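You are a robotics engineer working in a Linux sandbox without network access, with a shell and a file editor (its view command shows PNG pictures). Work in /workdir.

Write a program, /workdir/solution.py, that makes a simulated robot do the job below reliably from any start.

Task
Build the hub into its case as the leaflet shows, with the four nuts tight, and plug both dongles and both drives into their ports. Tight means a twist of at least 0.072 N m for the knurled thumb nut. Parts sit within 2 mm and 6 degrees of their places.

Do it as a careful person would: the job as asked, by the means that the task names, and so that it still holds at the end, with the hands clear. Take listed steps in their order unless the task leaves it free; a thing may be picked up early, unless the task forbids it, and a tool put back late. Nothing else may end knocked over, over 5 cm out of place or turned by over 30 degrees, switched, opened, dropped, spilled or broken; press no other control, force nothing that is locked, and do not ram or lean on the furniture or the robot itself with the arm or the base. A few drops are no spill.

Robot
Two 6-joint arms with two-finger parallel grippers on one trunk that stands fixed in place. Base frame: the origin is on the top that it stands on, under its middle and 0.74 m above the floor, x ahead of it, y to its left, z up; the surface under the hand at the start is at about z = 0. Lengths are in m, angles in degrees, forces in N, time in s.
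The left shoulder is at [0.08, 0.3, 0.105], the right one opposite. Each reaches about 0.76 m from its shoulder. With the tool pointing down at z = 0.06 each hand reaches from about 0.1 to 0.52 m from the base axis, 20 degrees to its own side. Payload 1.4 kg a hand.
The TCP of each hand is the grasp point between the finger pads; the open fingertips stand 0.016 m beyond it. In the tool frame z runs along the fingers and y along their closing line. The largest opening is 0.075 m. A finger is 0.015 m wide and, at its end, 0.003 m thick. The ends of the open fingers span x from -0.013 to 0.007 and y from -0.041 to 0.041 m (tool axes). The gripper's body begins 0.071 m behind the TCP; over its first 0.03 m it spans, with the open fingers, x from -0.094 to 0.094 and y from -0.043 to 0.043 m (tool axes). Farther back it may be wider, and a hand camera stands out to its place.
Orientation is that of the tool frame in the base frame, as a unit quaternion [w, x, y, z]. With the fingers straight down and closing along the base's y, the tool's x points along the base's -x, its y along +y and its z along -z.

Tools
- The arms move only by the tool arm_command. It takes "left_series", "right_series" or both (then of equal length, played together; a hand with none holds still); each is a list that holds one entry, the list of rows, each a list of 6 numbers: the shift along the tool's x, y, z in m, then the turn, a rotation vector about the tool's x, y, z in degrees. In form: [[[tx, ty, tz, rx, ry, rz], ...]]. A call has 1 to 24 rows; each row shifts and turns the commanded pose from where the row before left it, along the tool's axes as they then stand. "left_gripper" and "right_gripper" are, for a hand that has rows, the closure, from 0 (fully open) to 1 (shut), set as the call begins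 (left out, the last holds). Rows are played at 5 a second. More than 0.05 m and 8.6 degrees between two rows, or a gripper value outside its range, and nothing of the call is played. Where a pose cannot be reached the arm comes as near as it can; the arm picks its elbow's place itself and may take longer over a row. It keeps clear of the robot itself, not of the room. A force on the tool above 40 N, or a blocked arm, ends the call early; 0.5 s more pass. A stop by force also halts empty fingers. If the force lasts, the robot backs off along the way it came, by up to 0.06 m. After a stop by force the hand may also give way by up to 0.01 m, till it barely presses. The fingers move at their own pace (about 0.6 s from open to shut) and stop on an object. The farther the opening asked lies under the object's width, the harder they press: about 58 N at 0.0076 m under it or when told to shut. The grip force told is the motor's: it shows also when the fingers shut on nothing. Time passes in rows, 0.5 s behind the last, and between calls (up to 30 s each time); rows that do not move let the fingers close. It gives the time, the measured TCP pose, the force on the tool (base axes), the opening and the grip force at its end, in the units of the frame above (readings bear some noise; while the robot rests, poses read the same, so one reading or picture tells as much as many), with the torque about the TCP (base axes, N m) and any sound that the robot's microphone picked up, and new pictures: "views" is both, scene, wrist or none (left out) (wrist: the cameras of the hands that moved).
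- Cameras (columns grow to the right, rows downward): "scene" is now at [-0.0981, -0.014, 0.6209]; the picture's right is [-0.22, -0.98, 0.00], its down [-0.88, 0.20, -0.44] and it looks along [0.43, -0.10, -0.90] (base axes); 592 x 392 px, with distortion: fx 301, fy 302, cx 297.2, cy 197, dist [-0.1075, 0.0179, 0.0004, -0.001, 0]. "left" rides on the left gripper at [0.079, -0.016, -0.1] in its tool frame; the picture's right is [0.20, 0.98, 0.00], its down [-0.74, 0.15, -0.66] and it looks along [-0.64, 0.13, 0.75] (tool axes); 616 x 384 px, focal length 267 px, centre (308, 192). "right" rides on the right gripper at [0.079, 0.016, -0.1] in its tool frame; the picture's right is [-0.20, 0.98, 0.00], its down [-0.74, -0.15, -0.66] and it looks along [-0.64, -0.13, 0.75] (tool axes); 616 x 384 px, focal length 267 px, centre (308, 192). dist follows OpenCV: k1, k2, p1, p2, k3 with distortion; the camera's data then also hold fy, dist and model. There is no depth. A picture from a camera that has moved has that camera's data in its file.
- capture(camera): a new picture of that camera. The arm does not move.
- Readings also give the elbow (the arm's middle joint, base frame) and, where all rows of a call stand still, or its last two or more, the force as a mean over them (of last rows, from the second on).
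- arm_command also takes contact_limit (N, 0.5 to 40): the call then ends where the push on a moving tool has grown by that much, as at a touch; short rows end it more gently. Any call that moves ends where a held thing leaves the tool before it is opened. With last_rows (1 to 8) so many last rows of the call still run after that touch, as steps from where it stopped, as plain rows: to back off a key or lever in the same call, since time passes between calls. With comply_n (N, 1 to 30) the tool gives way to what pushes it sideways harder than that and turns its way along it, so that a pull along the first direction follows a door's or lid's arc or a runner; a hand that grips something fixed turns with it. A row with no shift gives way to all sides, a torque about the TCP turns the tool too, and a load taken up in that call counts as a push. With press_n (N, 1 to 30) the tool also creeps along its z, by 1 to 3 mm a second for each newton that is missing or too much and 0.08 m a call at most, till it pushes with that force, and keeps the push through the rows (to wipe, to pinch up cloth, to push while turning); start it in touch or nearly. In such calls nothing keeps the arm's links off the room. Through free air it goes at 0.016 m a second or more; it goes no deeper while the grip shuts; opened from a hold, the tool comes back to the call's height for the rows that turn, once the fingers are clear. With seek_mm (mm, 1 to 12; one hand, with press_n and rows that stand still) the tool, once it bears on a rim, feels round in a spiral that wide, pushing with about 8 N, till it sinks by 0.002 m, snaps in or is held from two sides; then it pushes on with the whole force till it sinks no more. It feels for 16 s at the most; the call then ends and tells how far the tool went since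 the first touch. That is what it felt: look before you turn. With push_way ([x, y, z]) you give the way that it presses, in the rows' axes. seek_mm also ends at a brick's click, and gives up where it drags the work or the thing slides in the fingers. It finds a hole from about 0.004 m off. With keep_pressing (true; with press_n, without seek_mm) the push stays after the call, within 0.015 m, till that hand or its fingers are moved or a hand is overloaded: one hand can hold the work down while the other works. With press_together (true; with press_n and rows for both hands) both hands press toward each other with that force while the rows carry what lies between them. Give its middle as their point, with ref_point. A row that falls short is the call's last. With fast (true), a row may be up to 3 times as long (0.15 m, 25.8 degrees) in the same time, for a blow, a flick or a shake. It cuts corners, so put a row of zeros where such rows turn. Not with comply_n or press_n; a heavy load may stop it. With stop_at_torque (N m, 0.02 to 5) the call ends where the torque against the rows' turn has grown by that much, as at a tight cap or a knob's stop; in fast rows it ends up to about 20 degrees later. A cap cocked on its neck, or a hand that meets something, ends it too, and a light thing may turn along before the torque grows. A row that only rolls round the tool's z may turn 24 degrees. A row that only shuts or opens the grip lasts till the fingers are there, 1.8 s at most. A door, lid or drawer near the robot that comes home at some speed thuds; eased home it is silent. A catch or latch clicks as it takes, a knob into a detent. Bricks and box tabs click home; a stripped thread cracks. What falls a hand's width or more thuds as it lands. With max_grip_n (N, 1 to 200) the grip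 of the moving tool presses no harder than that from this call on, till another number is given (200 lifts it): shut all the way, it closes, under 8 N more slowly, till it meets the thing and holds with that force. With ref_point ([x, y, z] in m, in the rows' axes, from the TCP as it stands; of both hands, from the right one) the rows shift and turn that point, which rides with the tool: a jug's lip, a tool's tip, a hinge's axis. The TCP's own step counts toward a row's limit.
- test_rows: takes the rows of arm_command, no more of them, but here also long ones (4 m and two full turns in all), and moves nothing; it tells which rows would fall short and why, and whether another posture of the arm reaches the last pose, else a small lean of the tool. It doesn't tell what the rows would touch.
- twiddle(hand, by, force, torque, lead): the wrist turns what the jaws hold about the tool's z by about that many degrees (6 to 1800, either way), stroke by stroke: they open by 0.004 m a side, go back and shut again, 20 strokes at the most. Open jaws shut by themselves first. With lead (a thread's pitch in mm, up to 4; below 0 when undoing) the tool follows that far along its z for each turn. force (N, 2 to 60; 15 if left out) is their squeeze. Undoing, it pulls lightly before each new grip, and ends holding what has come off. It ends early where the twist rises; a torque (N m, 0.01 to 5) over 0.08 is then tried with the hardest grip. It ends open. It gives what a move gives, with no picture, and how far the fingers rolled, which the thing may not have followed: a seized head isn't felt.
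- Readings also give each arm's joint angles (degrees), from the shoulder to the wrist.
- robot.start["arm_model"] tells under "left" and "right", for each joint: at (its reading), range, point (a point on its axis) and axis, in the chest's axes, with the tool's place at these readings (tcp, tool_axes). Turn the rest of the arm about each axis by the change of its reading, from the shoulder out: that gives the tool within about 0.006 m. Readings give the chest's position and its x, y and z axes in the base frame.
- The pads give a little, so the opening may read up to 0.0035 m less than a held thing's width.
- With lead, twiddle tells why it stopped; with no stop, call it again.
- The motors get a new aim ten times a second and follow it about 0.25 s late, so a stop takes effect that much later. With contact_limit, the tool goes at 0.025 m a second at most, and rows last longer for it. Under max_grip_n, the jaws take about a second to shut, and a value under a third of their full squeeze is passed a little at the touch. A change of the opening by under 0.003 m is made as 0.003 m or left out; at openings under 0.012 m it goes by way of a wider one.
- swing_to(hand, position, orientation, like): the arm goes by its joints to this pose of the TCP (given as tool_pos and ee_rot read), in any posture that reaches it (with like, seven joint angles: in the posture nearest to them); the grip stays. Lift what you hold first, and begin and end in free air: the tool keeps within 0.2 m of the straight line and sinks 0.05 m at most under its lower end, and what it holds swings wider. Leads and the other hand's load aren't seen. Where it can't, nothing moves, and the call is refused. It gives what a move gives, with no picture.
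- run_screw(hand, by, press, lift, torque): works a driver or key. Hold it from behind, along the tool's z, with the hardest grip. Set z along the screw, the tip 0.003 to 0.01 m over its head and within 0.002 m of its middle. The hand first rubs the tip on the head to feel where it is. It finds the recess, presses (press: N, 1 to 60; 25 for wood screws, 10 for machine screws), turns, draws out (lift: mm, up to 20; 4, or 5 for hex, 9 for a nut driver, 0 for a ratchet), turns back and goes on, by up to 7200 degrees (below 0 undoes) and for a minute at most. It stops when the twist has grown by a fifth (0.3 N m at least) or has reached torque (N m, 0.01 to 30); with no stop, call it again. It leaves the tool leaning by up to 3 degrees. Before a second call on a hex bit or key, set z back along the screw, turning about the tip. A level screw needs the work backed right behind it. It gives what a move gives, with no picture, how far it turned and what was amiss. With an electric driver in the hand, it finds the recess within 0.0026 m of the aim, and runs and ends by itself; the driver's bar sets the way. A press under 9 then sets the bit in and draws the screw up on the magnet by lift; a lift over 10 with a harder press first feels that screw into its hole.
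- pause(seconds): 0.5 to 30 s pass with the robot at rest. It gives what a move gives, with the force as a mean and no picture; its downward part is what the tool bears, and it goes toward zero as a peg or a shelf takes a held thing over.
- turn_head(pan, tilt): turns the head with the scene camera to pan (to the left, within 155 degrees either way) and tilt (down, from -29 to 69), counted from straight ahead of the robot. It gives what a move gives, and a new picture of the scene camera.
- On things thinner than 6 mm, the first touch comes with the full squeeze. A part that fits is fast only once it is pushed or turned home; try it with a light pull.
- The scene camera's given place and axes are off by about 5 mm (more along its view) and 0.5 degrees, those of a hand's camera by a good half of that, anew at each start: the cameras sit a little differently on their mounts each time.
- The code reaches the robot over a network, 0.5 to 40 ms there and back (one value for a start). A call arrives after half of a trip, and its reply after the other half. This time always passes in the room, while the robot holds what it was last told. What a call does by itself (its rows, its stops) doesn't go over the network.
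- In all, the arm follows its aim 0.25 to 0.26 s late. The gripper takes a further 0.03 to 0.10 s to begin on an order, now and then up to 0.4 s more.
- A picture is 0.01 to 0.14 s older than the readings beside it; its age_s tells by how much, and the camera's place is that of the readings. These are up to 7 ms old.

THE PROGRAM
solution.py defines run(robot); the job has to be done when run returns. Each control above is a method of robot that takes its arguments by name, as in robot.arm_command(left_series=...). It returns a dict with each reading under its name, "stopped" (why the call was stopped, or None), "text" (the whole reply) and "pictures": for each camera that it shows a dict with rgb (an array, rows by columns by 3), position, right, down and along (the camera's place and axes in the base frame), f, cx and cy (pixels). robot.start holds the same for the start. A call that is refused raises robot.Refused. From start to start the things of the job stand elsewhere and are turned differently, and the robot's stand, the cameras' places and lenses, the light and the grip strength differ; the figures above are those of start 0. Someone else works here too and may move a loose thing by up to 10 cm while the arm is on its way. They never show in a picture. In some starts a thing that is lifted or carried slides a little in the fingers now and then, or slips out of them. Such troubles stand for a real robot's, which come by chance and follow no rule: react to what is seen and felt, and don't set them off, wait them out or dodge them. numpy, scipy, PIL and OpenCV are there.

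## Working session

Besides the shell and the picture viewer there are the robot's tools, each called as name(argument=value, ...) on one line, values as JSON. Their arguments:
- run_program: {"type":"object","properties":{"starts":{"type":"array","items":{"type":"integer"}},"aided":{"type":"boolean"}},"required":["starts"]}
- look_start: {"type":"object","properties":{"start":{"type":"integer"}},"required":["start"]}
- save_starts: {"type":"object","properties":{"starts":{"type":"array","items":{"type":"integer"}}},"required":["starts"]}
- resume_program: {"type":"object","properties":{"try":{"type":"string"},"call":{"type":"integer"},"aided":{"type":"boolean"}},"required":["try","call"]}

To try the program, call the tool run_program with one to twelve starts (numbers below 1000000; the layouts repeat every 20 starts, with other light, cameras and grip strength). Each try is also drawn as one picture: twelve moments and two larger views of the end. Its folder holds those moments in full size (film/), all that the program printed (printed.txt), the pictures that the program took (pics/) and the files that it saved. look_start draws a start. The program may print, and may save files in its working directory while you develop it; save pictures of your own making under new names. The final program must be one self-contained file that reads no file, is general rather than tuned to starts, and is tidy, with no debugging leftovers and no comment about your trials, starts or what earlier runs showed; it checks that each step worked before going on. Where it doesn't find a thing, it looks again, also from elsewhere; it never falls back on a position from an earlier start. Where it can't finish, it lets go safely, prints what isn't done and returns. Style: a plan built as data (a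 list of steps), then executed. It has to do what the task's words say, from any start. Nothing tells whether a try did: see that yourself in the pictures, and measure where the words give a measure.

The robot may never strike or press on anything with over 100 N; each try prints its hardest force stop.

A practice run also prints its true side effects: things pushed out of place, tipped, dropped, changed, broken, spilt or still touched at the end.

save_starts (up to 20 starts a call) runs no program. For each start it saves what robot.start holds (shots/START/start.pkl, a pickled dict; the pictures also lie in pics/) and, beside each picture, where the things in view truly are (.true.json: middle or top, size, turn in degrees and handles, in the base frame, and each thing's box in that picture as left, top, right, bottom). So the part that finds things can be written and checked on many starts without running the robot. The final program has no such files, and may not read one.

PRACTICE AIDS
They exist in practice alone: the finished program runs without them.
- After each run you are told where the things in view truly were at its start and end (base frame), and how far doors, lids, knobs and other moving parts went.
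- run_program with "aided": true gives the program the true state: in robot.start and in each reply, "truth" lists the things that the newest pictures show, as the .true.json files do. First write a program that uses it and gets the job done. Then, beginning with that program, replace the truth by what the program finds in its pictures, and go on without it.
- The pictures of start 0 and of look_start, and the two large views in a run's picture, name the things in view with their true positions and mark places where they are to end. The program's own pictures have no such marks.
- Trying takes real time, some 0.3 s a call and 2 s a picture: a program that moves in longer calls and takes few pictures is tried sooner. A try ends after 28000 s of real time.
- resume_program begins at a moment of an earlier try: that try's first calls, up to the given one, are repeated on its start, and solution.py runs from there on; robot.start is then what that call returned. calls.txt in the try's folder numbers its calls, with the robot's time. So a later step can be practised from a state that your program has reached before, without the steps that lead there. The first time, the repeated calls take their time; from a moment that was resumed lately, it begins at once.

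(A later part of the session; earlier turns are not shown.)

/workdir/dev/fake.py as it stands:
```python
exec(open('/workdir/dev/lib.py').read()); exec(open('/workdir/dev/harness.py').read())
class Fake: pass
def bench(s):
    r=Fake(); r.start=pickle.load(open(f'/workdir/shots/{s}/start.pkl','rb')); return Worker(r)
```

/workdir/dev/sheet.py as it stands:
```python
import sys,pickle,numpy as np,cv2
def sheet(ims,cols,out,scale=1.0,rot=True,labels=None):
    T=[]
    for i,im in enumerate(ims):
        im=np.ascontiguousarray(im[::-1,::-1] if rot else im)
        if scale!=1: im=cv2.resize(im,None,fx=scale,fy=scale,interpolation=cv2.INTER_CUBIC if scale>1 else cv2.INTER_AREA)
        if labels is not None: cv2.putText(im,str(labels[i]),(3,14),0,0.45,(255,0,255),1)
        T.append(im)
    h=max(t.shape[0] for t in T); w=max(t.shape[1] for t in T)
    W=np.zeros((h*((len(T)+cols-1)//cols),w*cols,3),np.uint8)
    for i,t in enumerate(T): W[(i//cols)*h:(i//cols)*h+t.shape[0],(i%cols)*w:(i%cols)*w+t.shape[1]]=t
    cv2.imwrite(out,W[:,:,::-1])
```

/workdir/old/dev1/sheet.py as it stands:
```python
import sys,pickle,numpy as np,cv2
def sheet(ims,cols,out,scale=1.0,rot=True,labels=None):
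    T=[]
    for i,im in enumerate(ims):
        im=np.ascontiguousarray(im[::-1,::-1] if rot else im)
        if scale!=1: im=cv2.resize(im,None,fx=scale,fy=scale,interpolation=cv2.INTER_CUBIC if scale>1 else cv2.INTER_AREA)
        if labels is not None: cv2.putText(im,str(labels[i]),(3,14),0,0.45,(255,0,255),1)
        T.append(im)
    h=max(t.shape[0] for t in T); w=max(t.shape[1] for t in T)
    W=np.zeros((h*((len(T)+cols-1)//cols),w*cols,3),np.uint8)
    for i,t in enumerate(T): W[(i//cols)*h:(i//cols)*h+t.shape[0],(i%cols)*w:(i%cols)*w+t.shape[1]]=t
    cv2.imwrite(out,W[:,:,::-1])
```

```bash
cd /workdir && cat src/60_moves.py src/90_run.py; cat dev/build.sh dev/resume.sh
```

```text
# ---------------------------------------------------------------- choosing grasps

TILTS = np.array([-38, -30, -20, -10, -5, 0, 2.5, 5, 10, 15, 20, 25, 30, 34, 38])
YAWS = np.arange(0, 360, 15)
OFFSETS = (0, -2.5, 2.5)    # of the fingers along a part, for one that lies close to something else
GAP = 4.0                   # between an open finger and the part
STEADY = 22                 # a round part rights itself from this many degrees


def is_upright(part):
    return lean_of(part.pose) < 20


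def lowest(poses, points):
    return apply(poses, points)[..., 2].min(-1)


def rested(kind, poses):
    """The poses into which parts of this kind would settle from these, and by how many degrees they turn for that."""
    axes = poses[:, :3, 2] * np.where(kind.flips & (poses[:, 2:3, 2] < 0), -1, 1)
    leans = np.degrees(np.arccos(np.clip(axes[:, 2], -1, 1)))
    nearest = np.abs(leans[:, None] - kind.rests).argmin(1)
    yaws = heading(axes) + 90 if kind.is_round else heading(poses[:, :3, 0])
    places = shift(*poses[:, :2, 3].T, ground_at(poses[:, :3, 3]) + kind.heights[nearest])
    return places @ spin(z=yaws) @ spin(x=kind.rests[nearest]), np.abs(leans - kind.rests[nearest])


def at_rest(kind, pose):
    return Part(kind, rested(kind, pose[None])[0][0])


def tumbles(poses):
    """How often a resting part has to be tipped over till it stands upright."""
    return np.ceil((lean_of(poses) - 20) / 90)


def pinches(part):
    """For each width that level jaws can close on, the yaws of the tool at which they do."""
    if part.kind.is_round and abs(part.pose[2, 2]) > 0.9:
        return [(part.kind.widths[0], YAWS)]
    return [(width, heading(part.pose[:3, axis]) + np.array([-90, 90]))
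            for axis, width in part.kind.widths.items() if abs(part.pose[2, axis]) < 0.2]


def grasps(part, yaws, tilts, offsets):
    """The tool's poses for pinching the part."""
    middle, (sine, cosine) = part.pose[:3, 3], (np.sin(np.radians(tilts)), np.cos(np.radians(tilts)))
    depth = min(part.kind.depth if is_upright(part) else 4.5, middle[2] - ground_at(middle) - 0.9)
    return (frame(pos=middle) @ spin(z=yaws) @ shift(x=offsets) @ attitude(0, tilts)
            @ shift(-3 * sine, 0, (depth - 2.5 * np.abs(sine)) / cosine - TIP[2]))


def tilt_of(tools):
    return np.degrees(np.arctan2(-tools[..., 2, 0], -tools[..., 2, 2]))


class Move:
    """One way of taking a part: the arm, the tool's pose on the part, the part's width there, and where the part goes."""

    def __init__(self, arm, part, grasp, width, goal, merit):
        self.arm, self.part, self.grasp, self.width, self.goal, self.merit = arm, part, grasp, width, goal, merit


def best_of(moves):
    return max((move for move in moves if move and np.isfinite(move.merit)), key=lambda move: move.merit, default=None)


class Planner:
    """Rates the ways in which the arms can move one part, or could if it lay elsewhere."""

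    def __init__(self, bench, part):
        self.arms, self.failed = bench.arms, bench.failed
        self.terrains = [bench.terrain(margin, without=part) for margin in (0.5, 2, 5)]

    def rate(self, arm, tools, width, back=6 * UP, care=1.0):
        """How good the tool's poses are for the joints and the fingers; minus infinity where they won't do.

        An arm is the stiffer and the more exact the less it reaches out; `care` tells how much that counts.
        """
        leeway = np.minimum(arm.leeway(tools), arm.leeway(frame(pos=back) @ tools)).min(1)
        reach = np.linalg.norm(tools[:, :2, 3] - arm.foot[:2], axis=1)
        merits = np.where(leeway > LEEWAY, 0.1 * np.minimum(leeway, 12) - care * (reach / 300) ** 2, -np.inf)
        merits -= 0.002 * np.abs(arm.joints_for(tools)[:, 5])
        for failed in self.failed:
            merits -= 5 * np.exp(-np.linalg.norm((tools - failed)[:, :3] / (0.7, 0.7, 0.7, 40), axis=(1, 2)) ** 2)
        points, fits = np.vstack([hand_points(width + 2 * GAP), hand_points(width + 1)[:2 * len(FINGER_POINTS)]]), np.isfinite(merits)
        for terrain, loss in zip(self.terrains, (np.inf, 4, 1.5)):
            fits[fits] = terrain.room(tools[fits], points) > 0.3
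            merits[~fits] -= loss
        return merits

    def picks(self, part):
        """For each arm and width, the grasps that it can take the part with, and their merits."""
        for arm, (width, yaws) in itertools.product(self.arms, pinches(part)):
            yaws, tilts, offsets = grid(yaws, TILTS, OFFSETS)
            tools = grasps(part, yaws, tilts, offsets)
            merits = self.rate(arm, tools, width) - 0.8 * np.abs(offsets)
            sight = np.linspace(TIP, arm.mount[:3, 3], 30)[2:]
            merits -= 3 * (self.terrains[0].room(tools, sight) < 0)
            keep = np.isfinite(merits)
            if keep.any():
                yield arm, width, inv(part.pose) @ tools[keep], merits[keep]

    def to_seat(self, part, seat, back, liking):
        """The best move straight to the seat, which the part enters from `back`. `liking` rates the tool's poses there."""
        moves, seats = [], seat @ spin(z=YAWS if part.kind.is_round else [0])
        for arm, width, holds, merits in self.picks(part) if is_upright(part) else []:
            pick, way = grid(range(len(holds)), range(len(seats)))
            tools = seats[way] @ holds[pick]
            merits = merits[pick] + liking(arm, tools)
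            # Of the grasps that put the tool in the same pose at the seat, only the best one is worth rating.
            order = np.argsort(-merits)
            some = order[np.unique(np.round(tools[order].reshape(-1, 16), 2) + 0.0, axis=0, return_index=True)[1]]
            merits = merits[some] + self.rate(arm, shift(z=1.2) @ tools[some], width, back, care=2.5)
            k = some[merits.argmax()]
            moves.append(Move(arm, part, holds[pick[k]], width, seats[way[k]], merits.max()))
        return best_of(moves)

    def to_ground(self, part, spot, picks=None):
        """For each arm and each way its hand may face, the move to the spot that leaves the part most nearly upright."""
        moves, kind = [], part.kind
        for arm, width, holds, merits in picks or self.picks(part):
            turned = attitude(0, TILTS)[:, None] @ inv(holds)
            settled, turns = rested(kind, turned.reshape(-1, 4, 4))
            losses = 20 * tumbles(settled) + np.where(turns > (STEADY if kind.is_round else 6), np.inf, 0.15 * turns)
            merits = merits - losses.reshape(len(TILTS), -1) - 0.02 * np.abs(TILTS[:, None] - 10)
            holds, turned, merits = holds[merits.argmax(1)], turned[np.arange(len(TILTS)), merits.argmax(1)], merits.max(1)
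            turned[:, :3, 3] = 0
            under = np.minimum(lowest(turned, kind.points), lowest(turned @ holds, FINGER_POINTS) - 0.5)
            for yaw in YAWS[::2]:
                goals = frame(pos=spot) @ spin(z=yaw) @ shift(z=-under) @ turned
                rated = np.where(self.terrains[2].room(goals, kind.points) > -1, merits + self.rate(arm, goals @ holds, width), -np.inf)
                moves.append(Move(arm, part, holds[rated.argmax()], width, goals[rated.argmax()], rated.max()))
        return sorted((move for move in moves if np.isfinite(move.merit)), key=lambda move: -move.merit)

    def stopover(self, part, spots, *seating):
        """A move to one of the spots, from which the part can go on to its seat or be tipped nearer to upright."""
        for spot in spots:
            moves = self.to_ground(part, spot)[:12 if part.kind.is_round else None]
            for move in moves:
                laid = at_rest(part.kind, move.goal)
                if is_upright(laid):
                    further = self.to_seat(laid, *seating)
                else:
                    further = best_of(other for other in self.to_ground(laid, spot)
                                      if tumbles(at_rest(part.kind, other.goal).pose) < tumbles(laid.pose))
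                move.merit += further.merit if further else -np.inf
                if further and part.kind.is_round and is_upright(laid):
                    return move
            if best_of(moves):
                return best_of(moves)
        return None


# ---------------------------------------------------------------- the job


def port(kind, side, end):
    """The seat of a plug in the port on the left (1) or right (-1) side, at the far (1) or near (-1) end."""
    return shift(11.85 * end, (39 - SOCKET + kind.front) * side, 12.45) @ spin(z=-90 * side)


# Each step: the skill, the part, and its seat in the frame of the case bottom's top face.
PLAN = ([('stack', SHORT, shift(x, y, 4)) for x, y in POSTS]
        + [('stack', HUB, shift(z=8.8))]
        + [('stack', LONG, shift(x, y, 15.6)) for x, y in POSTS]
        + [('stack', COVER, shift(z=23.1))]
        + [('screw', NUT, shift(x, y, 29.1)) for x, y in POSTS]
        + [('plug_in', kind, port(kind, side, end))
           for kind, side, end in ((DONGLE, 1, -1), (DONGLE, -1, 1), (RED_DRIVE, 1, 1), (BLUE_DRIVE, -1, -1))])


def run(robot):
    worker, left = None, list(PLAN)
    try:
        worker = Worker(robot)
        worker.prepare()
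        while left:
            worker.carry_out(*left[0])
            del left[0]
    except (Trouble, robot.Refused) as trouble:
        print(f'Stopped: {trouble}.')
        print('Not done:', ', '.join(f'{skill} {kind.name}' for skill, kind, _ in left))
    if worker:
        worker.finish()
#!/bin/bash
# dev/build.sh [final | extra dev files ...]
cd /workdir
if [ "$1" = final ]; then cat src/*.py > solution.py; else cat src/*.py dev/harness.py "$@" > solution.py; fi
python -m py_compile solution.py && wc -l solution.py
#!/bin/bash
# resume.sh run start step [stop] [extra files]: builds a program that goes on from that checkpoint, prints the call
cd /workdir; f=$(ls runs/$(printf %03d $1)_start$2/state_$3_*.bin | head -1); call=$(basename $f .bin | cut -d_ -f3)
echo "RESUME = ($3, $call, '$(base64 -w0 $f)'); STOP = ${4:-None}" > /tmp/resume.py
dev/build.sh "${@:5}" /tmp/resume.py; echo "try $(basename $(dirname $f)) call $call"
```

```bash
cd /workdir && cat src/70_skills.py dev/harness.py
```

```text
# ---------------------------------------------------------------- handling parts


class Handler(Finder):
    """Takes parts, carries them and lays them down."""

    def check_load(self, arm, view, touching=None):
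        """Corrects how the part sits in the jaws. Along `touching` (world axes) its place is known from a touch."""
        part, spreads = arm.load, [np.diag([0.4, 0.15, 0.4, 0, 1, 0]), np.diag([2, 0.2, 2, 0, 6, 0])]
        if touching is not None:
            way = touching @ arm.pose[:3, :3]
            for spread in spreads:
                spread[:3, 0], spread[:3, 2] = 3 * spread[0, 0] * unit(np.cross((0, 1, 0), way)), 0.2 * way
        fits = []
        for spread in spreads:
            fits.append(Fit(view, view.bodies, [part], {part: along_axes(part.pose, spread)}, search=(1.5, 1), spacing=1.5))
            fits[-1].undo()
        fit = fits[int(fits[1].share > fits[0].share + 0.15)]
        fit.put(fit.values * (fit.share > 0.3))
        return fit

    def pick(self, move):
        arm, part = move.arm, move.part
        rise = apply(part.pose, part.kind.points)[:, 2].max() - lowest(part.pose @ move.grasp, FINGER_POINTS) + 3
        self.travel(arm, arm.eased(shift(z=[rise + 5]) @ part.pose @ move.grasp)[0], width=move.width + 2 * GAP)
        fit = locate(self.look(arm), part, (3, 3, 0, 0, 0, 9), [part.kind.dim])
        if fit.share < 0.4 and len(fit.good) > 15:
            self.lose(part, part.pose[:3, 3])
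            raise Trouble(f'the {part.kind.name} is not where it was')
        goal = part.pose @ move.grasp
        arm.settle(arm.eased(shift(z=[rise]) @ goal)[0], within=1.5)
        arm.settle(goal, within=1.0)
        arm.grip(move.width - part.kind.squeeze)
        if not move.width - min(part.kind.squeeze - 0.7, 4) < arm.width < move.width + 1:
            self.lose(part, part.pose[:3, 3])
            raise Trouble(f'the jaws did not close on the {part.kind.name}')
        self.loose.remove(part)
        part.hold(inv(move.grasp))
        arm.load = part
        # Pressed on its support, the part is at a known height, and so one picture tells how it sits in the jaws.
        arm.follow([shift(z=-3) @ goal] * 2, pace=2)
        view = self.look(arm, strained=True)
        part.pose = twist(twist_of(arm.mount @ inv(view.pose) @ goal) * (1, 0, 1, 0, 1, 0)) @ part.pose
        self.check_load(arm, view, touching=UP)
        arm.follow(arm.eased(shift(z=[6, 16]) @ goal), pace=4)

    def let_go(self, arm):
        arm.load = None
        arm.grip(arm.width + 2 * GAP)

    def rise(self, arm):
        arm.follow(arm.eased(shift(z=[7, 14, 20]) @ arm.pose), pace=7)

    def put_down(self, move):
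        arm, kind = move.arm, move.part.kind
        goal = move.goal @ move.grasp
        self.travel(arm, arm.eased(shift(z=[10]) @ goal)[0])
        self.check_load(arm, self.look(arm))
        under = min(lowest(goal @ arm.load.pose, kind.points), lowest(goal, FINGER_POINTS))
        arm.settle(shift(z=MAT + 4 - under) @ goal, within=2)
        arm.follow([shift(z=MAT - 1.5 - under) @ goal] * 2, pace=2)
        self.loose.append(at_rest(kind, arm.pose @ arm.load.pose))
        self.let_go(arm)
        self.rise(arm)

    def free_spots(self, part):
        """Places on the mat with room for the fingers; first those that both arms reach well."""
        spots = triple(*grid(np.arange(-125, 126, 25), np.arange(-200, 201, 25), MAT))
        spots = spots[np.all(np.abs(spots[:, :2]) < BOARD - 0.6 * part.kind.radius - 15, axis=1)]
        spots = spots[self.terrain(22, without=part).room(frame(pos=spots), np.zeros((1, 3))) > -1]
        return spots[np.argsort(np.max([np.linalg.norm(spots - arm.foot, axis=1) for arm in self.arms], 0))][:40:2]

    def fetch(self, kind, seat, way, back, liking):
        """Takes a part of this kind in a grasp that suits its seat, by way of the mat if there is none as it lies."""
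        seating = CASE @ seat, back * way, liking
        for _ in range(6):
            parts = self.find(kind)
            move = best_of(Planner(self, part).to_seat(part, *seating) for part in parts)
            if move:
                self.pick(move)
                move.way = way
                return move
            moves = (Planner(self, part).stopover(part, self.free_spots(part), *seating) for part in parts)
            move = next(filter(None, moves), None)
            if not move:
                raise Trouble(f'no hand can take the {kind.name}')
            self.pick(move)
            self.put_down(move)
        raise Trouble(f'the {kind.name} does not come to lie so that it can be taken')

    def clear_hands(self):
        """Takes the hands off whatever they touch; what they still hold is laid on the mat."""
        for arm in self.arms:
            if arm.has_lost_load:
                self.lose(arm.load, apply(arm.pose, TIP))
                arm.load = None
        for arm in sorted(self.arms, key=lambda arm: arm.load is None):
            if not arm.parked:
                arm.relax()
                if arm.load and arm.load.kind.front:
                    arm.follow([frame(pos=-14 * (arm.pose @ arm.load.pose)[:3, 0]) @ arm.pose] * 2, pace=3)
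                if not arm.load and arm.squeeze > 4 and arm.width > 2:
                    self.let_go(arm)
                self.rise(arm)
        for arm in self.arms:
            if arm.load:
                planner, hold = Planner(self, None), [(arm, arm.width, inv(arm.load.pose)[None], np.zeros(1))]
                moves = (move for spot in self.free_spots(arm.load) for move in planner.to_ground(arm.load, spot, hold))
                move = next(moves, None)
                if not move:
                    raise Trouble(f'there is no place for the {arm.load.kind.name}')
                self.put_down(move)


# ---------------------------------------------------------------- fitting parts

# How far beside the aim each further peck goes: across the jaws' closing line, and along it.
PECKS = np.array([(0, 0), (0, 0), (0, 0), (0.9, 0), (-0.9, 0), (0, 0.8), (0, -0.8), (1.7, 0), (-1.7, 0), (0, 0)])
STROKE = -7.5 * np.arange(29)   # the turns that a nut goes through in one grip
CONE = 1.8                      # how far a nut sinks on a post's tip before it is turned
TWIST = 0.13                    # N m; a nut is turned till it takes that much more than when it runs free
SOCKET = 9.5                    # how far a plug goes in
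PUSHES = np.arange(2, 23, 2.5)  # N; a plug is pushed ever harder till it snaps home
BRACE = 18                      # N with which the other hand holds the board down meanwhile
ATTEMPTS = 7


def outward(tools):
    """Merit of tool poses whose camera looks away from the case's middle, and so sees the held part against the mat."""
    return 3 * np.minimum((unit(tools[:, :2, 3] - CASE[:2, 3]) * -tools[:, :2, 0]).sum(1), 0.5)


def mouth_of(kind, seat):
    """How high over its seat a part meets the tips of the posts."""
    return POST_TIP - seat[2, 3] + kind.heights[0]


class Worker(Handler):
    """Puts parts in their places."""

    def __init__(self, robot):
        super().__init__(robot)
        self.threaded, self.twists = None, []   # the move of a nut that is on its post, and its twist every 30 degrees

    def seat_of(self, move, back=0.0):
        return self.case.pose @ inv(CASE) @ frame(pos=np.multiply.outer(back, move.way)) @ move.goal

    def aim(self, move, back):
        """The tool's pose that holds the part that far back from its seat."""
        return self.seat_of(move, back) @ inv(move.part.pose)

    def line_ups(self, move, mouth):
        """Lines the part up where it begins to enter, `mouth` back from its seat, again and again with small side steps."""
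        arm = move.arm
        for across, along in PECKS:
            arm.follow([self.aim(move, mouth + 5)], pace=3)
            self.check_load(arm, self.look(arm))
            jaws = arm.pose[:3, 1]
            aside = frame(pos=along * jaws + across * np.cross(move.way, jaws))
            arm.approach(aside @ self.aim(move, mouth + 3), 5 * move.way)
            say('   peck', across, along)
            yield aside
        raise Trouble(f'the {move.part.kind.name} does not go in')

    def slip_on(self, move, mouth, depth, lead=0.0):
        """Pecks at the posts with the part till it goes on. One with a `lead` goes on only that far, as a picture has to tell."""
        arm, part = move.arm, move.part
        self.travel(arm, arm.eased(self.aim(move, [mouth + 9]))[0])
        for aside in self.line_ups(move, mouth):
            arm.follow([aside @ self.aim(move, mouth - depth)] * 2, pace=1.5)
            miss = arm.miss(self.aim(move, mouth))
            say('   pecked', miss, arm.force)
            if not lead and miss[2] > min(5.5, mouth - 2) and np.linalg.norm(miss[:2]) < 2.5:
                return
            if miss[2] < 5 and part.kind.is_round:
                view = self.look(arm, strained=True)
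                self.check_load(arm, view)
                tool = view.pose @ inv(arm.mount)
                placed = tool @ part.pose
                off = (self.seat_of(move, mouth - lead) - placed)[:3, 3]
                say('   blocked', off, np.cross(unit((placed - view.pose)[:3, 3]), off))
                if lead and np.linalg.norm(np.cross(unit((placed - view.pose)[:3, 3]), off)) < 0.55:
                    part.pose = inv(tool) @ frame(pos=off) @ placed
                    return
                part.pose = inv(tool) @ shift(z=off[2] + lead - 0.3) @ placed
                self.check_load(arm, view, touching=UP)

    def stack(self, kind, seat):
        """Slips a spacer or a plate over the posts and down to its seat."""
        mouth = mouth_of(kind, seat)
        move = self.fetch(kind, seat, UP, mouth + 4, lambda arm, tools: kind.is_round * outward(tools) - 0.08 * np.abs(tilt_of(tools) - 12))
        self.slip_on(move, mouth, min(9, mouth + 2))
        move.arm.follow([self.aim(move, -0.5)] * 2, pace=3)
        say('   down', move.arm.miss(self.aim(move, 0)), move.arm.force)
        self.let_go(move.arm)

    def stroke(self, move, height, hold):
        """Turns the nut as far as the wrist allows or till it is tight, opens the jaws, and tells whether it is tight."""
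        arm, twists = move.arm, self.twists
        poses = self.seat_of(move, height) @ spin(z=STROKE) @ hold
        count = np.minimum.accumulate(arm.leeway(poses).min(1) > 0).sum()
        for last in range(4, max(count, 5), 4):
            arm.follow(poses[last - 3:last + 1])
            twists.append(arm.torque[2])
            if len(twists) > 20 and twists[-1] > np.median(twists) + TWIST:
                arm.follow([poses[last] @ inv(hold) @ spin(z=-7) @ hold])
                say('   tight', arm.torque[2], np.median(twists), np.array(twists[-12:]), len(twists))
                self.let_go(arm)
                return True
        self.let_go(arm)
        arm.follow(shift(z=1) @ poses[last::-1])
        return False

    def screw(self, kind, seat):
        """Sets a nut on its post and turns it down, stroke by stroke, till the twist has risen enough."""
        def liking(arm, tools):
            roll = arm.sign * arm.joints_for(tools)[:, 5]
            return np.where((np.abs(tilt_of(tools)) < 6) & (roll > 60), -np.abs(tilt_of(tools)) - 0.05 * np.abs(roll - 100), -np.inf)

        mouth, resumed = mouth_of(kind, seat), self.threaded is not None
        if not resumed:
            move = self.fetch(kind, seat, UP, mouth + 2, liking)
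            self.slip_on(move, mouth, 6, lead=CONE)
            self.threaded, self.twists, move.arm.load = move, [], None
            self.stroke(move, mouth - CONE - 2, inv(move.part.pose))
        move, arm = self.threaded, self.threaded.arm
        hold = attitude(heading(-move.grasp[:3, 0]), 0) @ shift(z=kind.depth - TIP[2])
        if resumed:
            self.travel(arm, self.seat_of(move, mouth + 10) @ hold, width=move.width + 2 * GAP)
        for _ in range(14):
            height = max(mouth - CONE - len(self.twists) / 24, 0.3)
            view = self.look(arm)
            nut = Part(kind, self.seat_of(move, height))
            say('   nut', height, locate(view, nut, (0.3, 0.3, 1.5, 0, 0, 0)).share, (nut.pose - self.seat_of(move))[:3, 3])
            arm.settle(self.seat_of(move, height) @ hold, within=1.2)
            arm.grip(move.width - 9)
            if arm.width < move.width - 4:
                self.threaded = None
                self.lose(move.part, CASE[:3, 3])
                raise Trouble('the nut has fallen off its post')
            if self.stroke(move, height, hold):
                self.threaded = None
                return
        raise Trouble('the nut does not get tight')

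    def brace(self, arm):
        """Presses the board down near the edge on the arm's own side, so that a push does not slide it."""
        x, y, yaws, tilts = grid(np.arange(-120, 121, 30), (170, 200), (-30, 0, 30), (0, 15))
        tools = shift(x, y * arm.sign, MAT) @ attitude(yaws, tilts) @ frame(pos=-TIP)
        merits = Planner(self, None).rate(arm, shift(z=2) @ tools, 20) + 0.05 * y - 0.01 * np.abs(x)
        arm.parked, goal = False, tools[merits.argmax()]
        self.fly(arm, shift(z=15) @ goal, width=0)
        arm.follow([shift(z=-2) @ goal] * 2, pace=2.5)
        arm.press(goal, -BRACE * UP)

    def push_home(self, move, aside):
        """Pushes a plug ever harder while it gives; a share of the push goes down, so that the case does not tip."""
        arm, depths = move.arm, []
        arm.heard = ''
        arm.follow([aside @ self.aim(move, SOCKET - 3)] * 2, pace=1.5)
        for force in PUSHES:
            arm.press(aside @ self.aim(move, 2), -force * (move.way + 0.17 * UP))
            depths.append(arm.miss(self.aim(move, SOCKET)) @ move.way)
            if 'snap' in arm.heard or (force > 9 and depths[-1] < min(depths[0] + 0.9, 3)):
                break
        say('   pushed', np.array(depths), twist_of(inv(self.seat_of(move, SOCKET)) @ arm.pose @ move.part.pose), arm.heard)
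        arm.relax()
        return 'snap' in arm.heard or depths[-1] > SOCKET - 1.5

    def plug_in(self, kind, seat):
        """Pushes a plug into its port with the hand on that side, while the other one holds the board."""
        def liking(arm, tools):
            return -0.03 * np.abs(tilt_of(tools) - 25) - (0 if arm.sign * seat[1, 3] > 0 else np.inf)

        move = self.fetch(kind, seat, -seat[:3, 0], SOCKET + 9, liking)
        self.travel(move.arm, self.aim(move, SOCKET + 9))
        self.brace(self.other(move.arm))
        for aside in self.line_ups(move, SOCKET):
            if self.push_home(move, aside):
                break
        self.let_go(move.arm)

    def confirm(self, kind, seat):
        """Tells by pictures whether a part is at its seat; if so, it counts to the case from then on."""
        place = (CASE @ seat)[:3, 3]
        nearest = min(self.arms, key=lambda arm: np.linalg.norm(apply(arm.pose, TIP) - place))
        for view in itertools.chain([self.look(nearest)], self.tour(place[None], np.ones(1), 4)):
            part = Part(kind, self.case.pose @ seat)
            fit = locate(view, part, (0.3, 2, 0.5, 0, 0, 0) if kind.front else (0.3, 0.3, 2, 0, 0, 0), [kind.dim])
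            off = np.linalg.norm((part.pose - self.case.pose @ seat)[:3, 3])
            say('   confirm', fit.share, len(fit.good), (part.pose - self.case.pose @ seat)[:3, 3])
            if fit.share >= 0.4 and off < 2:
                self.case.solids = self.case.solids + [solid.moved(seat) for solid in kind.solids]
                return True
        self.lose(part, place)
        return False

    def carry_out(self, skill, kind, seat):
        """Does one step of the plan, and begins again from where things are if something goes wrong."""
        self.failed, fitted, trouble = [], False, None
        for _ in range(ATTEMPTS):
            try:
                if trouble and not fitted:
                    self.clear_hands()
                    self.search()
                if not fitted:
                    getattr(self, skill)(kind, seat)
                    fitted = True
                self.clear_hands()
                if self.confirm(kind, seat):
                    return
                fitted, trouble = False, Trouble(f'the {kind.name} is not at its seat')
            except Trouble as latest:
                trouble = latest
                self.failed.append(self.attempted)
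            say('RETRY', trouble)
        raise trouble

    def prepare(self):
        for arm in self.arms:
            self.get_bearings(arm)
        self.search()

    def finish(self):
        """Leaves the hands empty and clear of the work, as far as they can move."""
        for action in [self.clear_hands] + [functools.partial(self.park, arm) for arm in self.arms]:
            try:
                action()
            except (Trouble, self.robot.Refused) as trouble:
                print(f'While clearing the hands: {trouble}.')


# ================================================================ development harness
import pickle as _pk, io as _io, base64 as _b64, zlib as _zl, time as _time, traceback as _tb
np.set_printoptions(precision=2, suppress=True, linewidth=200)
_G = globals()
_NAMES = ['Solid', 'Body', 'Part', 'Kind', 'Arm', 'Chain', 'Bench', 'Worker', 'View', 'Move', 'SHORT', 'LONG', 'NUT', 'HUB', 'COVER', 'DONGLE', 'RED_DRIVE', 'BLUE_DRIVE']
def _table():
    t = {n: _G[n] for n in _NAMES}
    for n in _NAMES[10:]: t[n + '.s'] = _G[n].solids
    for s in SIGNS: t['F%d' % s] = FINGERS[s]
    return t
def dumps(obj):
    ids = {id(v): k for k, v in _table().items()}
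    class P(_pk.Pickler):
        def persistent_id(s, o):
            if type(o).__name__ in ('Rec', 'Fake'): return 'robot'
            return ids.get(id(o))
    f = _io.BytesIO(); P(f).dump(obj); return _zl.compress(f.getvalue())
def loads(data, robot=None):
    t = dict(_table(), robot=robot)
    class U(_pk.Unpickler):
        def persistent_load(s, k): return t[k]
    w = U(_io.BytesIO(_zl.decompress(data))).load(); [a.__dict__.setdefault(k, v) for a in w.arms for k, v in dict(push=np.zeros(3), heard='', sign=1 if a.side == 'left' else -1).items()]; return w
class Rec:
    def __init__(s, robot):
        s._r = robot; s.start = robot.start; s.Refused = robot.Refused
        s.log = [('start', {}, s._slim(robot.start))]; s.notes = []; s.lines = []; s.base = 0
    def _slim(s, r):
        d = dict(r); d['pictures'] = {k: {a: b for a, b in p.items() if a != 'rgb'} for k, p in r.get('pictures', {}).items()}
        return d
    def __getattr__(s, name):
        f = getattr(s._r, name)
        def g(**k):
            r = f(**k); s.log.append((name, k, s._slim(r)))
            odd = [f'{key}: {r[key]}' for key in r if not key.startswith(('left_', 'right_', 'chest', 'head', 'left joints', 'right joints')) and key not in ('text', 'pictures', 'truth', 'clock', 'stopped', 'taken')]
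            if odd or r.get('stopped'): say('   !', name, r.get('stopped'), odd)
            return r
        return g
    def save(s):
        _pk.dump((s.log, s.notes), open('rec.pkl', 'wb')); open('log.txt', 'w').write('\n'.join(s.lines) + '\n')
REC = None
def say(*a):
    if REC is not None: REC.lines.append(f'[{REC.base + len(REC.log) - 1}] ' + ' '.join(str(round(float(x), 2)) if isinstance(x, (float, np.floating)) else str(x) for x in a))
def wrap(cls, name, before=None, after=None):
    if not hasattr(cls, name): return
    f = getattr(cls, name)
    def g(self, *a, **k):
        if REC is None: return f(self, *a, **k)
        if before: before(self, *a, **k)
        try: r = f(self, *a, **k)
        except Trouble as e:
            if not getattr(e, 'told', 0): say('  TROUBLE in', name, ':', e); e.told = 1
            raise
        if after: after(self, r, *a, **k)
        return r
    setattr(cls, name, g)
LAST = {}
def _fit_done(self, r, view, bodies, wanted, free, *a, **k):
    LAST['fit'] = self
wrap(Fit, '__init__', after=_fit_done)
def _moved(fit):
    return ' '.join(str(twist_of(inv(p) @ t.pose)) for t, p in fit.poses.items())
def snap(self, arm, view, tag):
    last = max(i for i, e in enumerate(REC.log) if arm.side in e[2]['pictures'])
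    REC.notes.append(dict(tag=tag, call=last, side=arm.side, pose=view.pose, mount=view.mount, state=dumps(self)))
def _looked(self, view, arm, *a, **k):
    f = LAST['fit']; say('    look', arm.side, 'note', len(REC.notes), 'placed' if view.placed else 'NOT PLACED', 'share', f.share, 'n', len(f.good), _moved(f)); snap(self, arm, view, 'look')
wrap(Bench, 'look', after=_looked)
_locate = locate
def locate(view, part, *a):
    f = _locate(view, part, *a)
    import sys
    if REC is not None and sys._getframe(1).f_code.co_name in ('pick', 'confirm', 'screw'):
        self = sys._getframe(1).f_locals['self']; arm = [a for a in self.arms if a.mount is view.mount][0]
        say('    locate', part.kind.name, 'note', len(REC.notes), 'share', f.share, 'n', len(f.good), part.pose[:3, 3], _moved(f))
        keep = self.loose; self.loose = keep + [part] * (part not in keep); snap(self, arm, view, 'locate'); self.loose = keep
    return f
def _loaded(self, r, arm, view, *a, **k):
    f = r; say('    load', 'note', len(REC.notes), 'share', f.share, 'n', len(f.good), arm.load and arm.load.pose[:3, 3], _moved(f)); snap(self, arm, view, 'load')
wrap(Worker, 'check_load', after=_loaded)
def _yt(T): return np.array([heading(-T[:3, 0]), np.degrees(np.arctan2(-T[2, 0], -T[2, 2]))])
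wrap(Worker, 'pick', before=lambda s, m: say('  pick', m.part.kind.name, m.arm.side, m.part.pose[:3, 3], 'lean', lean_of(m.part.pose), 'yaw,tilt', _yt(m.part.pose @ m.grasp), '->', m.goal[:3, 3], _yt(m.goal @ m.grasp), 'merit', m.merit))
wrap(Arm, 'approach', after=lambda s, r, goal, *a, **k: say('    approached', s.miss(goal), 'trim', s.trim))
wrap(Arm, 'grip', after=lambda s, r, w, *a, **k: say('    grip', w, s.width, REC.log[-1][2][s.side + '_finger_force']))
wrap(Arm, 'find_mount', after=lambda s, r: say('  mount', s.side, s.mount[:3, 3], LAST['fit'].share))
wrap(Bench, 'get_bearings', after=lambda s, r, arm: say('  errors', arm.errors[:24]))
for _n in ('fly', 'put_down', 'stack', 'screw', 'plug_in', 'fetch', 'stopover', 'find', 'pick', 'clear_hands'): wrap(Worker, _n)
RESUME = None
def checkpoint(worker, index):
    say('CHECKPOINT', index); open(f'state_{index}_{REC.base + len(REC.log) - 1}.bin', 'wb').write(dumps(worker))
def dev_run(robot):
    if RESUME:
        first, REC.base, data = RESUME; worker = loads(_b64.b64decode(data), robot); first = FIRST or first
    else:
        first = 0; worker = Worker(robot); worker.prepare()
    say('MISSING', [k.name for k, _ in worker.missing])
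    try:
        for index, step in list(enumerate(PLAN))[first:STOP]:
            checkpoint(worker, index); say('STEP', index, step[0], step[1].name, step[2][:3, 3])
            worker.carry_out(*step)
        checkpoint(worker, STOP or 18)
    finally:
        if STOP is None: worker.finish()
STOP = FIRST = None
def run(robot):
    global REC
    REC = Rec(robot); t = _time.process_time()
    try: dev_run(REC)
    except Trouble as e: say('ENDED', e)
    except Exception: say(_tb.format_exc()[-900:])
    say('cpu', _time.process_time() - t); REC.save(); print('\n'.join([l for l in REC.lines if 'RETRY' in l or 'ENDED' in l or 'Error' in l or 'MISSING [\'' in l][-6:] + [l for l in REC.lines if 'STEP' in l][-1:])[-600:])
```

```bash
cd /workdir && grep -n "identify" -B4 runs/027_start9/log.txt | sed 's/  */ /g' | cut -c1-200 | grep -v "^--" | head -60; cat dev/v.py dev/lib.py
```

```text
19-[37] look right note 8 placed share 0.79 n 436 [-0.07 -0.43 -0.18 -0.03 -0.03 0.09] [-0.02 -0.01 0. 0. 0. -0.01]
20-[39] look right note 9 placed share 0.76 n 599 [-0.48 0.74 0.57 0.13 -0.05 -0.01] [ 0.87 -0.07 0. 0. 0. -0.01]
21-[42] look right note 10 placed share 0.95 n 193 [ 0.04 0.25 0.46 0.03 0.1 -0.04] [0. 0. 0. 0. 0. 0.]
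22-[44] look right note 11 placed share 0.96 n 195 [ 0.08 -0.07 0.01 0.01 -0.03 0.08] [0. 0. 0. 0. 0. 0.]
23:[44] identify long spacer [-203.89 73.05 6.05] | 0 0.23 0.91 [-199.6 72.19] 0 | 90 -0.41 0.54 [-200.54 72.05] 119
24-[46] look right note 12 placed share 0.81 n 462 [ 1.04 -0.39 -0.13 -0.09 -0.03 0.11] [ 0.02 -0.11 0. 0. 0. 0.04]
25-[49] look right note 13 placed share 0.89 n 493 [ 1.06 0.12 1.51 -0.17 -0.27 0.03] [ 0.45 -0.15 0. 0. 0. 0.04]
26-[51] look right note 14 placed share 0.85 n 496 [-0.13 -0.28 -0.35 0.03 0.06 0.02] [ 0.53 -0.09 0. 0. 0. 0.04]
27:[51] identify long spacer [-137.04 -20.45 16.25] | 0 0.83 0.91 [-134.57 -18.53] 0 | 90 0.38 0.47 [-134.36 -19.42] 20
28-[54] look right note 15 placed share 0.85 n 174 [ 0.06 0.41 0.01 -0.07 0. -0.05] [0. 0. 0. 0. 0. 0.]
29-[56] look right note 16 placed share 0.89 n 193 [-0.22 0.39 -0.16 -0.06 -0.08 -0.02] [0. 0. 0. 0. 0. 0.]
30-[59] look right note 17 placed share 0.79 n 553 [ 0.38 -0.15 0.07 -0.11 -0.08 -0.02] [ 0.08 -0.04 0. 0. 0. 0.06]
31:[59] identify long spacer [-47.85 174.04 16.25] | 0 0.81 0.92 [-47.81 170.77] 0 | 90 -0.04 0.37 [-46.5 170.29] 75
32-[61] look right note 18 placed share 0.79 n 515 [-0.45 0.15 -0.57 -0.03 0.16 0.1 ] [ 0.02 -0.09 0. 0. 0. 0.08]
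33-[63] look right note 19 placed share 0.86 n 428 [ 0.22 0.46 -0.21 0.06 -0.01 -0.02] [-0.02 0. 0. 0. 0. -0.02]
34-[65] look right note 20 placed share 0.85 n 426 [-0.11 0.09 -0.22 0.02 0.04 -0.07] [-0.01 -0. 0. 0. 0. -0.01]
35:[65] identify nut [ -5.22 231.95 4.55] | 0 0.91 0.37 [ -7.22 230.95] 0 | 56 0.91 0.40 [ -6.92 231.83] -71 | 90 0.97 0.54 [ -7.47 231.71] 52 | 180 0.93 0.41 [ -8.01 231.81] 0
36-[68] look right note 21 placed share 0.87 n 700 [-0.13 0.05 -0.84 0.09 0.21 -0.06] [-0.14 0.02 0. 0. 0. -0.05]
37-[71] look right note 22 placed share 0.66 n 464 [-0.57 -0.07 0.12 0.19 -0.02 -0.09] [0.37 0.37 0. 0. 0. 0.14]
38-[73] look right note 23 placed share 0.9 n 205 [-0.22 0.37 0.1 -0.02 0.01 -0.11] [0. 0. 0. 0. 0. 0.]
39-[76] look right note 24 placed share 0.87 n 499 [-0.34 -0.21 -0.25 0.07 0.02 -0.16] [ 0.08 -0.15 0. 0. 0. 0.31]
40:[76] identify long spacer [-160.03 -146.42 6.05] | 0 -0.70 0.07 [-154.03 -143.42] 0 | 90 -1.13 0.04 [-154.03 -151.42] 60
41-[78] look right note 25 placed share 0.85 n 366 [ 0.31 0.21 -0.22 -0.03 0.08 0.14] [0. 0. 0. 0. 0. 0.]
42-[81] look right note 26 placed share 0.84 n 186 [-0.4 0.16 0.48 0. 0.05 -0.07] [0. 0. 0. 0. 0. 0.]
43-[84] look right note 27 placed share 0.77 n 310 [ 1.53 1.64 1.07 -0.22 0.04 0.26] [0. 0. 0. 0. 0. 0.]
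44-[86] look right note 28 placed share 0.75 n 315 [ 0.06 0.11 -0.01 -0.06 0.04 0.01] [0. 0. 0. 0. 0. 0.]
45:[86] identify nut [ 17.63 284.49 4.55] | 0 -0.10 0.13 [ 11.63 283.49] 0 | 56 -0.15 0.15 [ 11.63 284.49] -75 | 90 -0.16 0.15 [ 11.63 283.49] 165 | 180 -0.13 0.12 [ 11.63 284.49] 0
46-[88] look right note 29 placed share 0.84 n 548 [-0.19 0.01 -0.24 0.01 0.03 -0.08] [-0.07 0.05 0. 0. 0. 0.09]
47-[93] look left note 30 placed share 0.62 n 460 [ 2.27 1.17 -0.59 0.33 -0.12 -0.18] [-0. -0.25 0. 0. 0. -0.03]
48-[95] look left note 31 placed share 0.6 n 472 [ 0.28 0.18 0.14 0.08 -0.03 0.08] [-0. -0.24 0. 0. 0. -0.02]
49:[95] identify nut [ 35.97 241.69 4.55] | 0 0.85 0.71 [ 36.65 243.38] 0 | 56 0.82 0.58 [ 36.48 242.52] 178 | 90 0.86 0.37 [ 36.84 242.49] -156 | 180 1.00 0.72 [ 36.55 241.66] 0
50-[98] look left note 32 placed share 0.83 n 357 [ 0.14 0.31 0.42 -0.01 0.16 0.01] [ 0.01 0.01 0. 0. 0. -0.2 ]
51-[100] look left note 33 placed share 0.9 n 508 [ 0.72 0.14 1.88 -0.19 0.06 0.04] [0. 0. 0. 0. 0. 0.]
52-[104] look right note 34 placed share 0.67 n 651 [ 0.34 1.16 1.69 -0.02 0.28 -0.08] [-0. 0.32 0. 0. 0. -0.13]
53-[106] look right note 35 placed share 0.63 n 419 [ 0.03 -0.41 0.56 0.04 0.12 -0.08] [0. 0. 0. 0. 0. 0.]
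54:[106] identify nut [ 91. -198.75 14.75] | 0 0.81 0.87 [ 89.13 -198.08] 0 | 56 0.69 0.39 [ 90. -196.75] -30 | 90 0.74 0.40 [ 89.09 -198.86] -152 | 180 0.69 0.61 [ 89.61 -195.98] 0
55-[108] look right note 36 placed share 0.79 n 456 [-0.72 -0.42 0.27 -0.1 -0.01 -0.13] [ 0.17 0.04 0. 0. 0. -0.06]
56-[111] look right note 37 placed share 0.73 n 460 [-0. -0. 0.22 0.04 0.01 -0.08] [ 0.38 -0.17 0. 0. 0. 0.27]
57-[113] look right note 38 placed share 0.75 n 454 [ 0.03 -0.07 0.15 0.02 0.06 -0.08] [ 0.34 -1.03 0. 0. 0. -0.09]
58:[113] identify long spacer [-196.71 -179.57 6.05] | 0 0.24 0.92 [-191.21 -178.76] 0 | 90 -0.32 0.43 [-191.21 -180.06] 26
59-[116] look right note 39 placed share 0.89 n 567 [ 0.15 -0.04 -0.54 -0.01 -0.06 -0.08] [0. 0. 0. 0. 0. 0.]
60-[119] look right note 40 placed share 0.82 n 469 [-0.03 -0.25 0.27 -0.02 -0.04 -0.09] [-0.03 0.11 0. 0. 0. 0.02]
61-[122] look right note 41 placed share 0.8 n 445 [ 0.14 0.81 0.93 0.03 0.07 -0.03] [ 0.03 -0.04 0. 0. 0. 0.03]
62-[124] look right note 42 placed share 0.81 n 445 [ 0.17 -0.29 -0.27 0.08 -0.04 -0.07] [ 0.05 -0.06 0. 0. 0. 0.15]
63:[124] identify nut [133.58 -25.11 14.75] | 0 0.91 0.87 [132.97 -26.7 ] 0 | 56 0.87 0.38 [132.51 -25.42] 88 | 90 0.88 0.46 [133.65 -27.21] -148 | 180 0.84 0.63 [132.33 -24.81] 0
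189-[269] look right note 98 placed share 0.72 n 516 [ 1.65 -1.37 -0.58 -0.07 -0.25 0.3 ] [ 0.99 -0.27 0. 0. 0. 0.06]
190-[271] look right note 99 placed share 0.74 n 682 [ 0.71 -0.58 -1.18 0.1 0.01 0.1 ] [ 0.49 -0.01 0. 0. 0. 0.46]
191-[273] look right note 100 placed share 0.9 n 391 [1.18 0.45 0.03 0.04 0.12 0.08] [0. 0. 0. 0. 0. 0.]
192-[275] look right note 101 placed share 0.9 n 389 [ 0.16 0.28 0.05 0.04 0.07 -0. ] [0. 0. 0. 0. 0. 0.]
193:[275] identify long spacer [-196.9 73. 6.05] | 0 0.41 0.93 [-199.58 71.79] 0 | 90 -0.08 0.41 [-201.12 72.5 ] 98
"""v.py run start half scale cols note[:n|p] ...   zoomed overlays round the fingertips (n: no overlay)"""
exec(open('/workdir/dev/fake.py').read())
def note_view(log,n):
    w=loads(n['state']); arm=[a for a in w.arms if a.side==n['side']][0]
    v=View(pic(log[n['call']][2]['pictures'][n['side']]),n['pose'],n['mount']); return w,arm,v
if __name__=='__main__':
    log,notes=load(int(sys.argv[1]),int(sys.argv[2])); half,scale,cols=int(sys.argv[3]),float(sys.argv[4]),int(sys.argv[5]); ims=[]
    for a in sys.argv[6:]:
        n=notes[int(a.rstrip('n'))]; w,arm,v=note_view(log,n); B=None if a.endswith('n') else w.bodies(arm)
        ims.append(zoom(v,apply(v.pose@inv(v.mount),TIP+(0,0,6)),half,scale,B) if half else overlay(v,B,scale=scale))
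    sheet(ims,cols,'/tmp/s.png',labels=sys.argv[6:])
import glob, pickle, sys, json, time
sys.path.insert(0,'/workdir/dev')
for _f in sorted(glob.glob('/workdir/src/*.py')): exec(compile(open(_f).read(), _f, 'exec'))
from sheet import sheet
np.set_printoptions(precision=2, suppress=True, linewidth=200)
def overlay(view,bodies,wanted=None,scale=3,crop=None,gap=0.4):
    im=cv2.resize(np.clip(view.rgb,0,255).astype(np.uint8),None,fx=scale,fy=scale,interpolation=cv2.INTER_CUBIC)
    if bodies:
        line=view.outline(bodies,bodies if wanted is None else wanted,spacing=2.0,gap=gap)
        sp,n,_=view.place(bodies,line)
        for p in sp:
            x,y=np.round((p+0.5)*scale-0.5).astype(int); im[y:y+1+(scale>2),x:x+1+(scale>2)]=(255,0,255)
    if crop is not None: im=im[max(0,int(crop[1]*scale)):max(1,int(crop[3]*scale)),max(0,int(crop[0]*scale)):max(1,int(crop[2]*scale))]
    return im if im.size else np.zeros((4,4,3),np.uint8)
def zoom(view,point,half,scale,bodies=None,**k):
    c=np.round(view.pixels(apply(inv(view.pose),point))).astype(int)
    hx,hy=(half,half) if np.isscalar(half) else half
    return overlay(view,bodies,scale=scale,crop=(c[0]-hx,c[1]-hy,c[0]+hx,c[1]+hy),**k)
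def rundir(run,start=None):
    if isinstance(run,str): return run if run.startswith('/') else '/workdir/runs/'+run
    return sorted(glob.glob(f'/workdir/runs/{run:03d}_start{"*" if start is None else start}'))[0]
def load(run,start=None):
    d=rundir(run,start)
    log,notes=pickle.load(open(d+'/rec.pkl','rb'))
    files={c:sorted(glob.glob(f'{d}/pics/*_{c}.png'),key=lambda f:int(f.split('/')[-1].split('_')[0])) for c in ('left','right','scene')}
    for c in files:
        have=[e[2]['pictures'][c] for e in log if c in e[2]['pictures']]
        for p,f in zip(have[::-1],files[c][::-1]): p['file']=f
    return log,notes
def pic(p): return dict(p,rgb=cv2.imread(p['file'])[:,:,::-1].copy())
```

```bash
cd /workdir && cat > /tmp/e.py <<'EOF'
exec(open('/workdir/dev/ed.py').read())
print(open('/workdir/dev/ed.py').read())
EOF
python /tmp/e.py; cat dev/fake.py dev/crops.py
```

```text
def sub(p, *pairs):
    s=open(p).read()
    for a,b in pairs:
        assert a in s, (p,a)
        s=s.replace(a,b)
    open(p,'w').write(s)
def cut(p,a,b,new):
    s=open(p).read(); i=s.index(a); j=s.index(b,i) if b else len(s); open(p,'w').write(s[:i]+new+s[j:])

exec(open('/workdir/dev/lib.py').read()); exec(open('/workdir/dev/harness.py').read())
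class Fake: pass
def bench(s):
    r=Fake(); r.start=pickle.load(open(f'/workdir/shots/{s}/start.pkl','rb')); return Worker(r)
"""crops.py name cols run:start ... closest view of each odd-lying thing"""
exec(open('/workdir/dev/v.py').read().split("if __name__")[0])
def things(log):
    B=[1000*np.array(t['centre'])*(1,1,0) for t in log[0][2]['truth'] if 'board' in t['name']][0]; seen={}
    for e in log:
        for t in e[2].get('truth') or []:
            if t['name'] in ('knurled thumb nut','long spacer'):
                c=1000*np.array(t['centre'])-B
                if not any(np.linalg.norm(c-o['c'])<4 for o in seen.values()): seen[len(seen)]=dict(t,c=c)
    return list(seen.values())
if __name__=='__main__':
    ims=[];labels=[]
    for a in sys.argv[3:]:
        log,notes=load(*map(int,a.split(':')))
        for t in things(log):
            if sys.argv[1] not in t['name'] or (t['tilt']<10 and t['c'][2]>9): continue
            d=[(np.linalg.norm(n['pose'][:3,3]-t['c']),k) for k,n in enumerate(notes) for p in [apply(inv(n['pose']),t['c'])] if abs(p[0]/p[2])<1.05 and abs(p[1]/p[2])<0.6 and p[2]>0]
            for dist,k in sorted(d)[:2]:
                w,arm,v=note_view(log,notes[k]); h=int(3000/dist); ims.append(zoom(v,t['c'],h,75/h)); labels.append(f"{a} {t['tilt']} {t['c'][:2].astype(int)}")
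    sheet(ims,int(sys.argv[2]),'/tmp/s.png',labels=labels)
```

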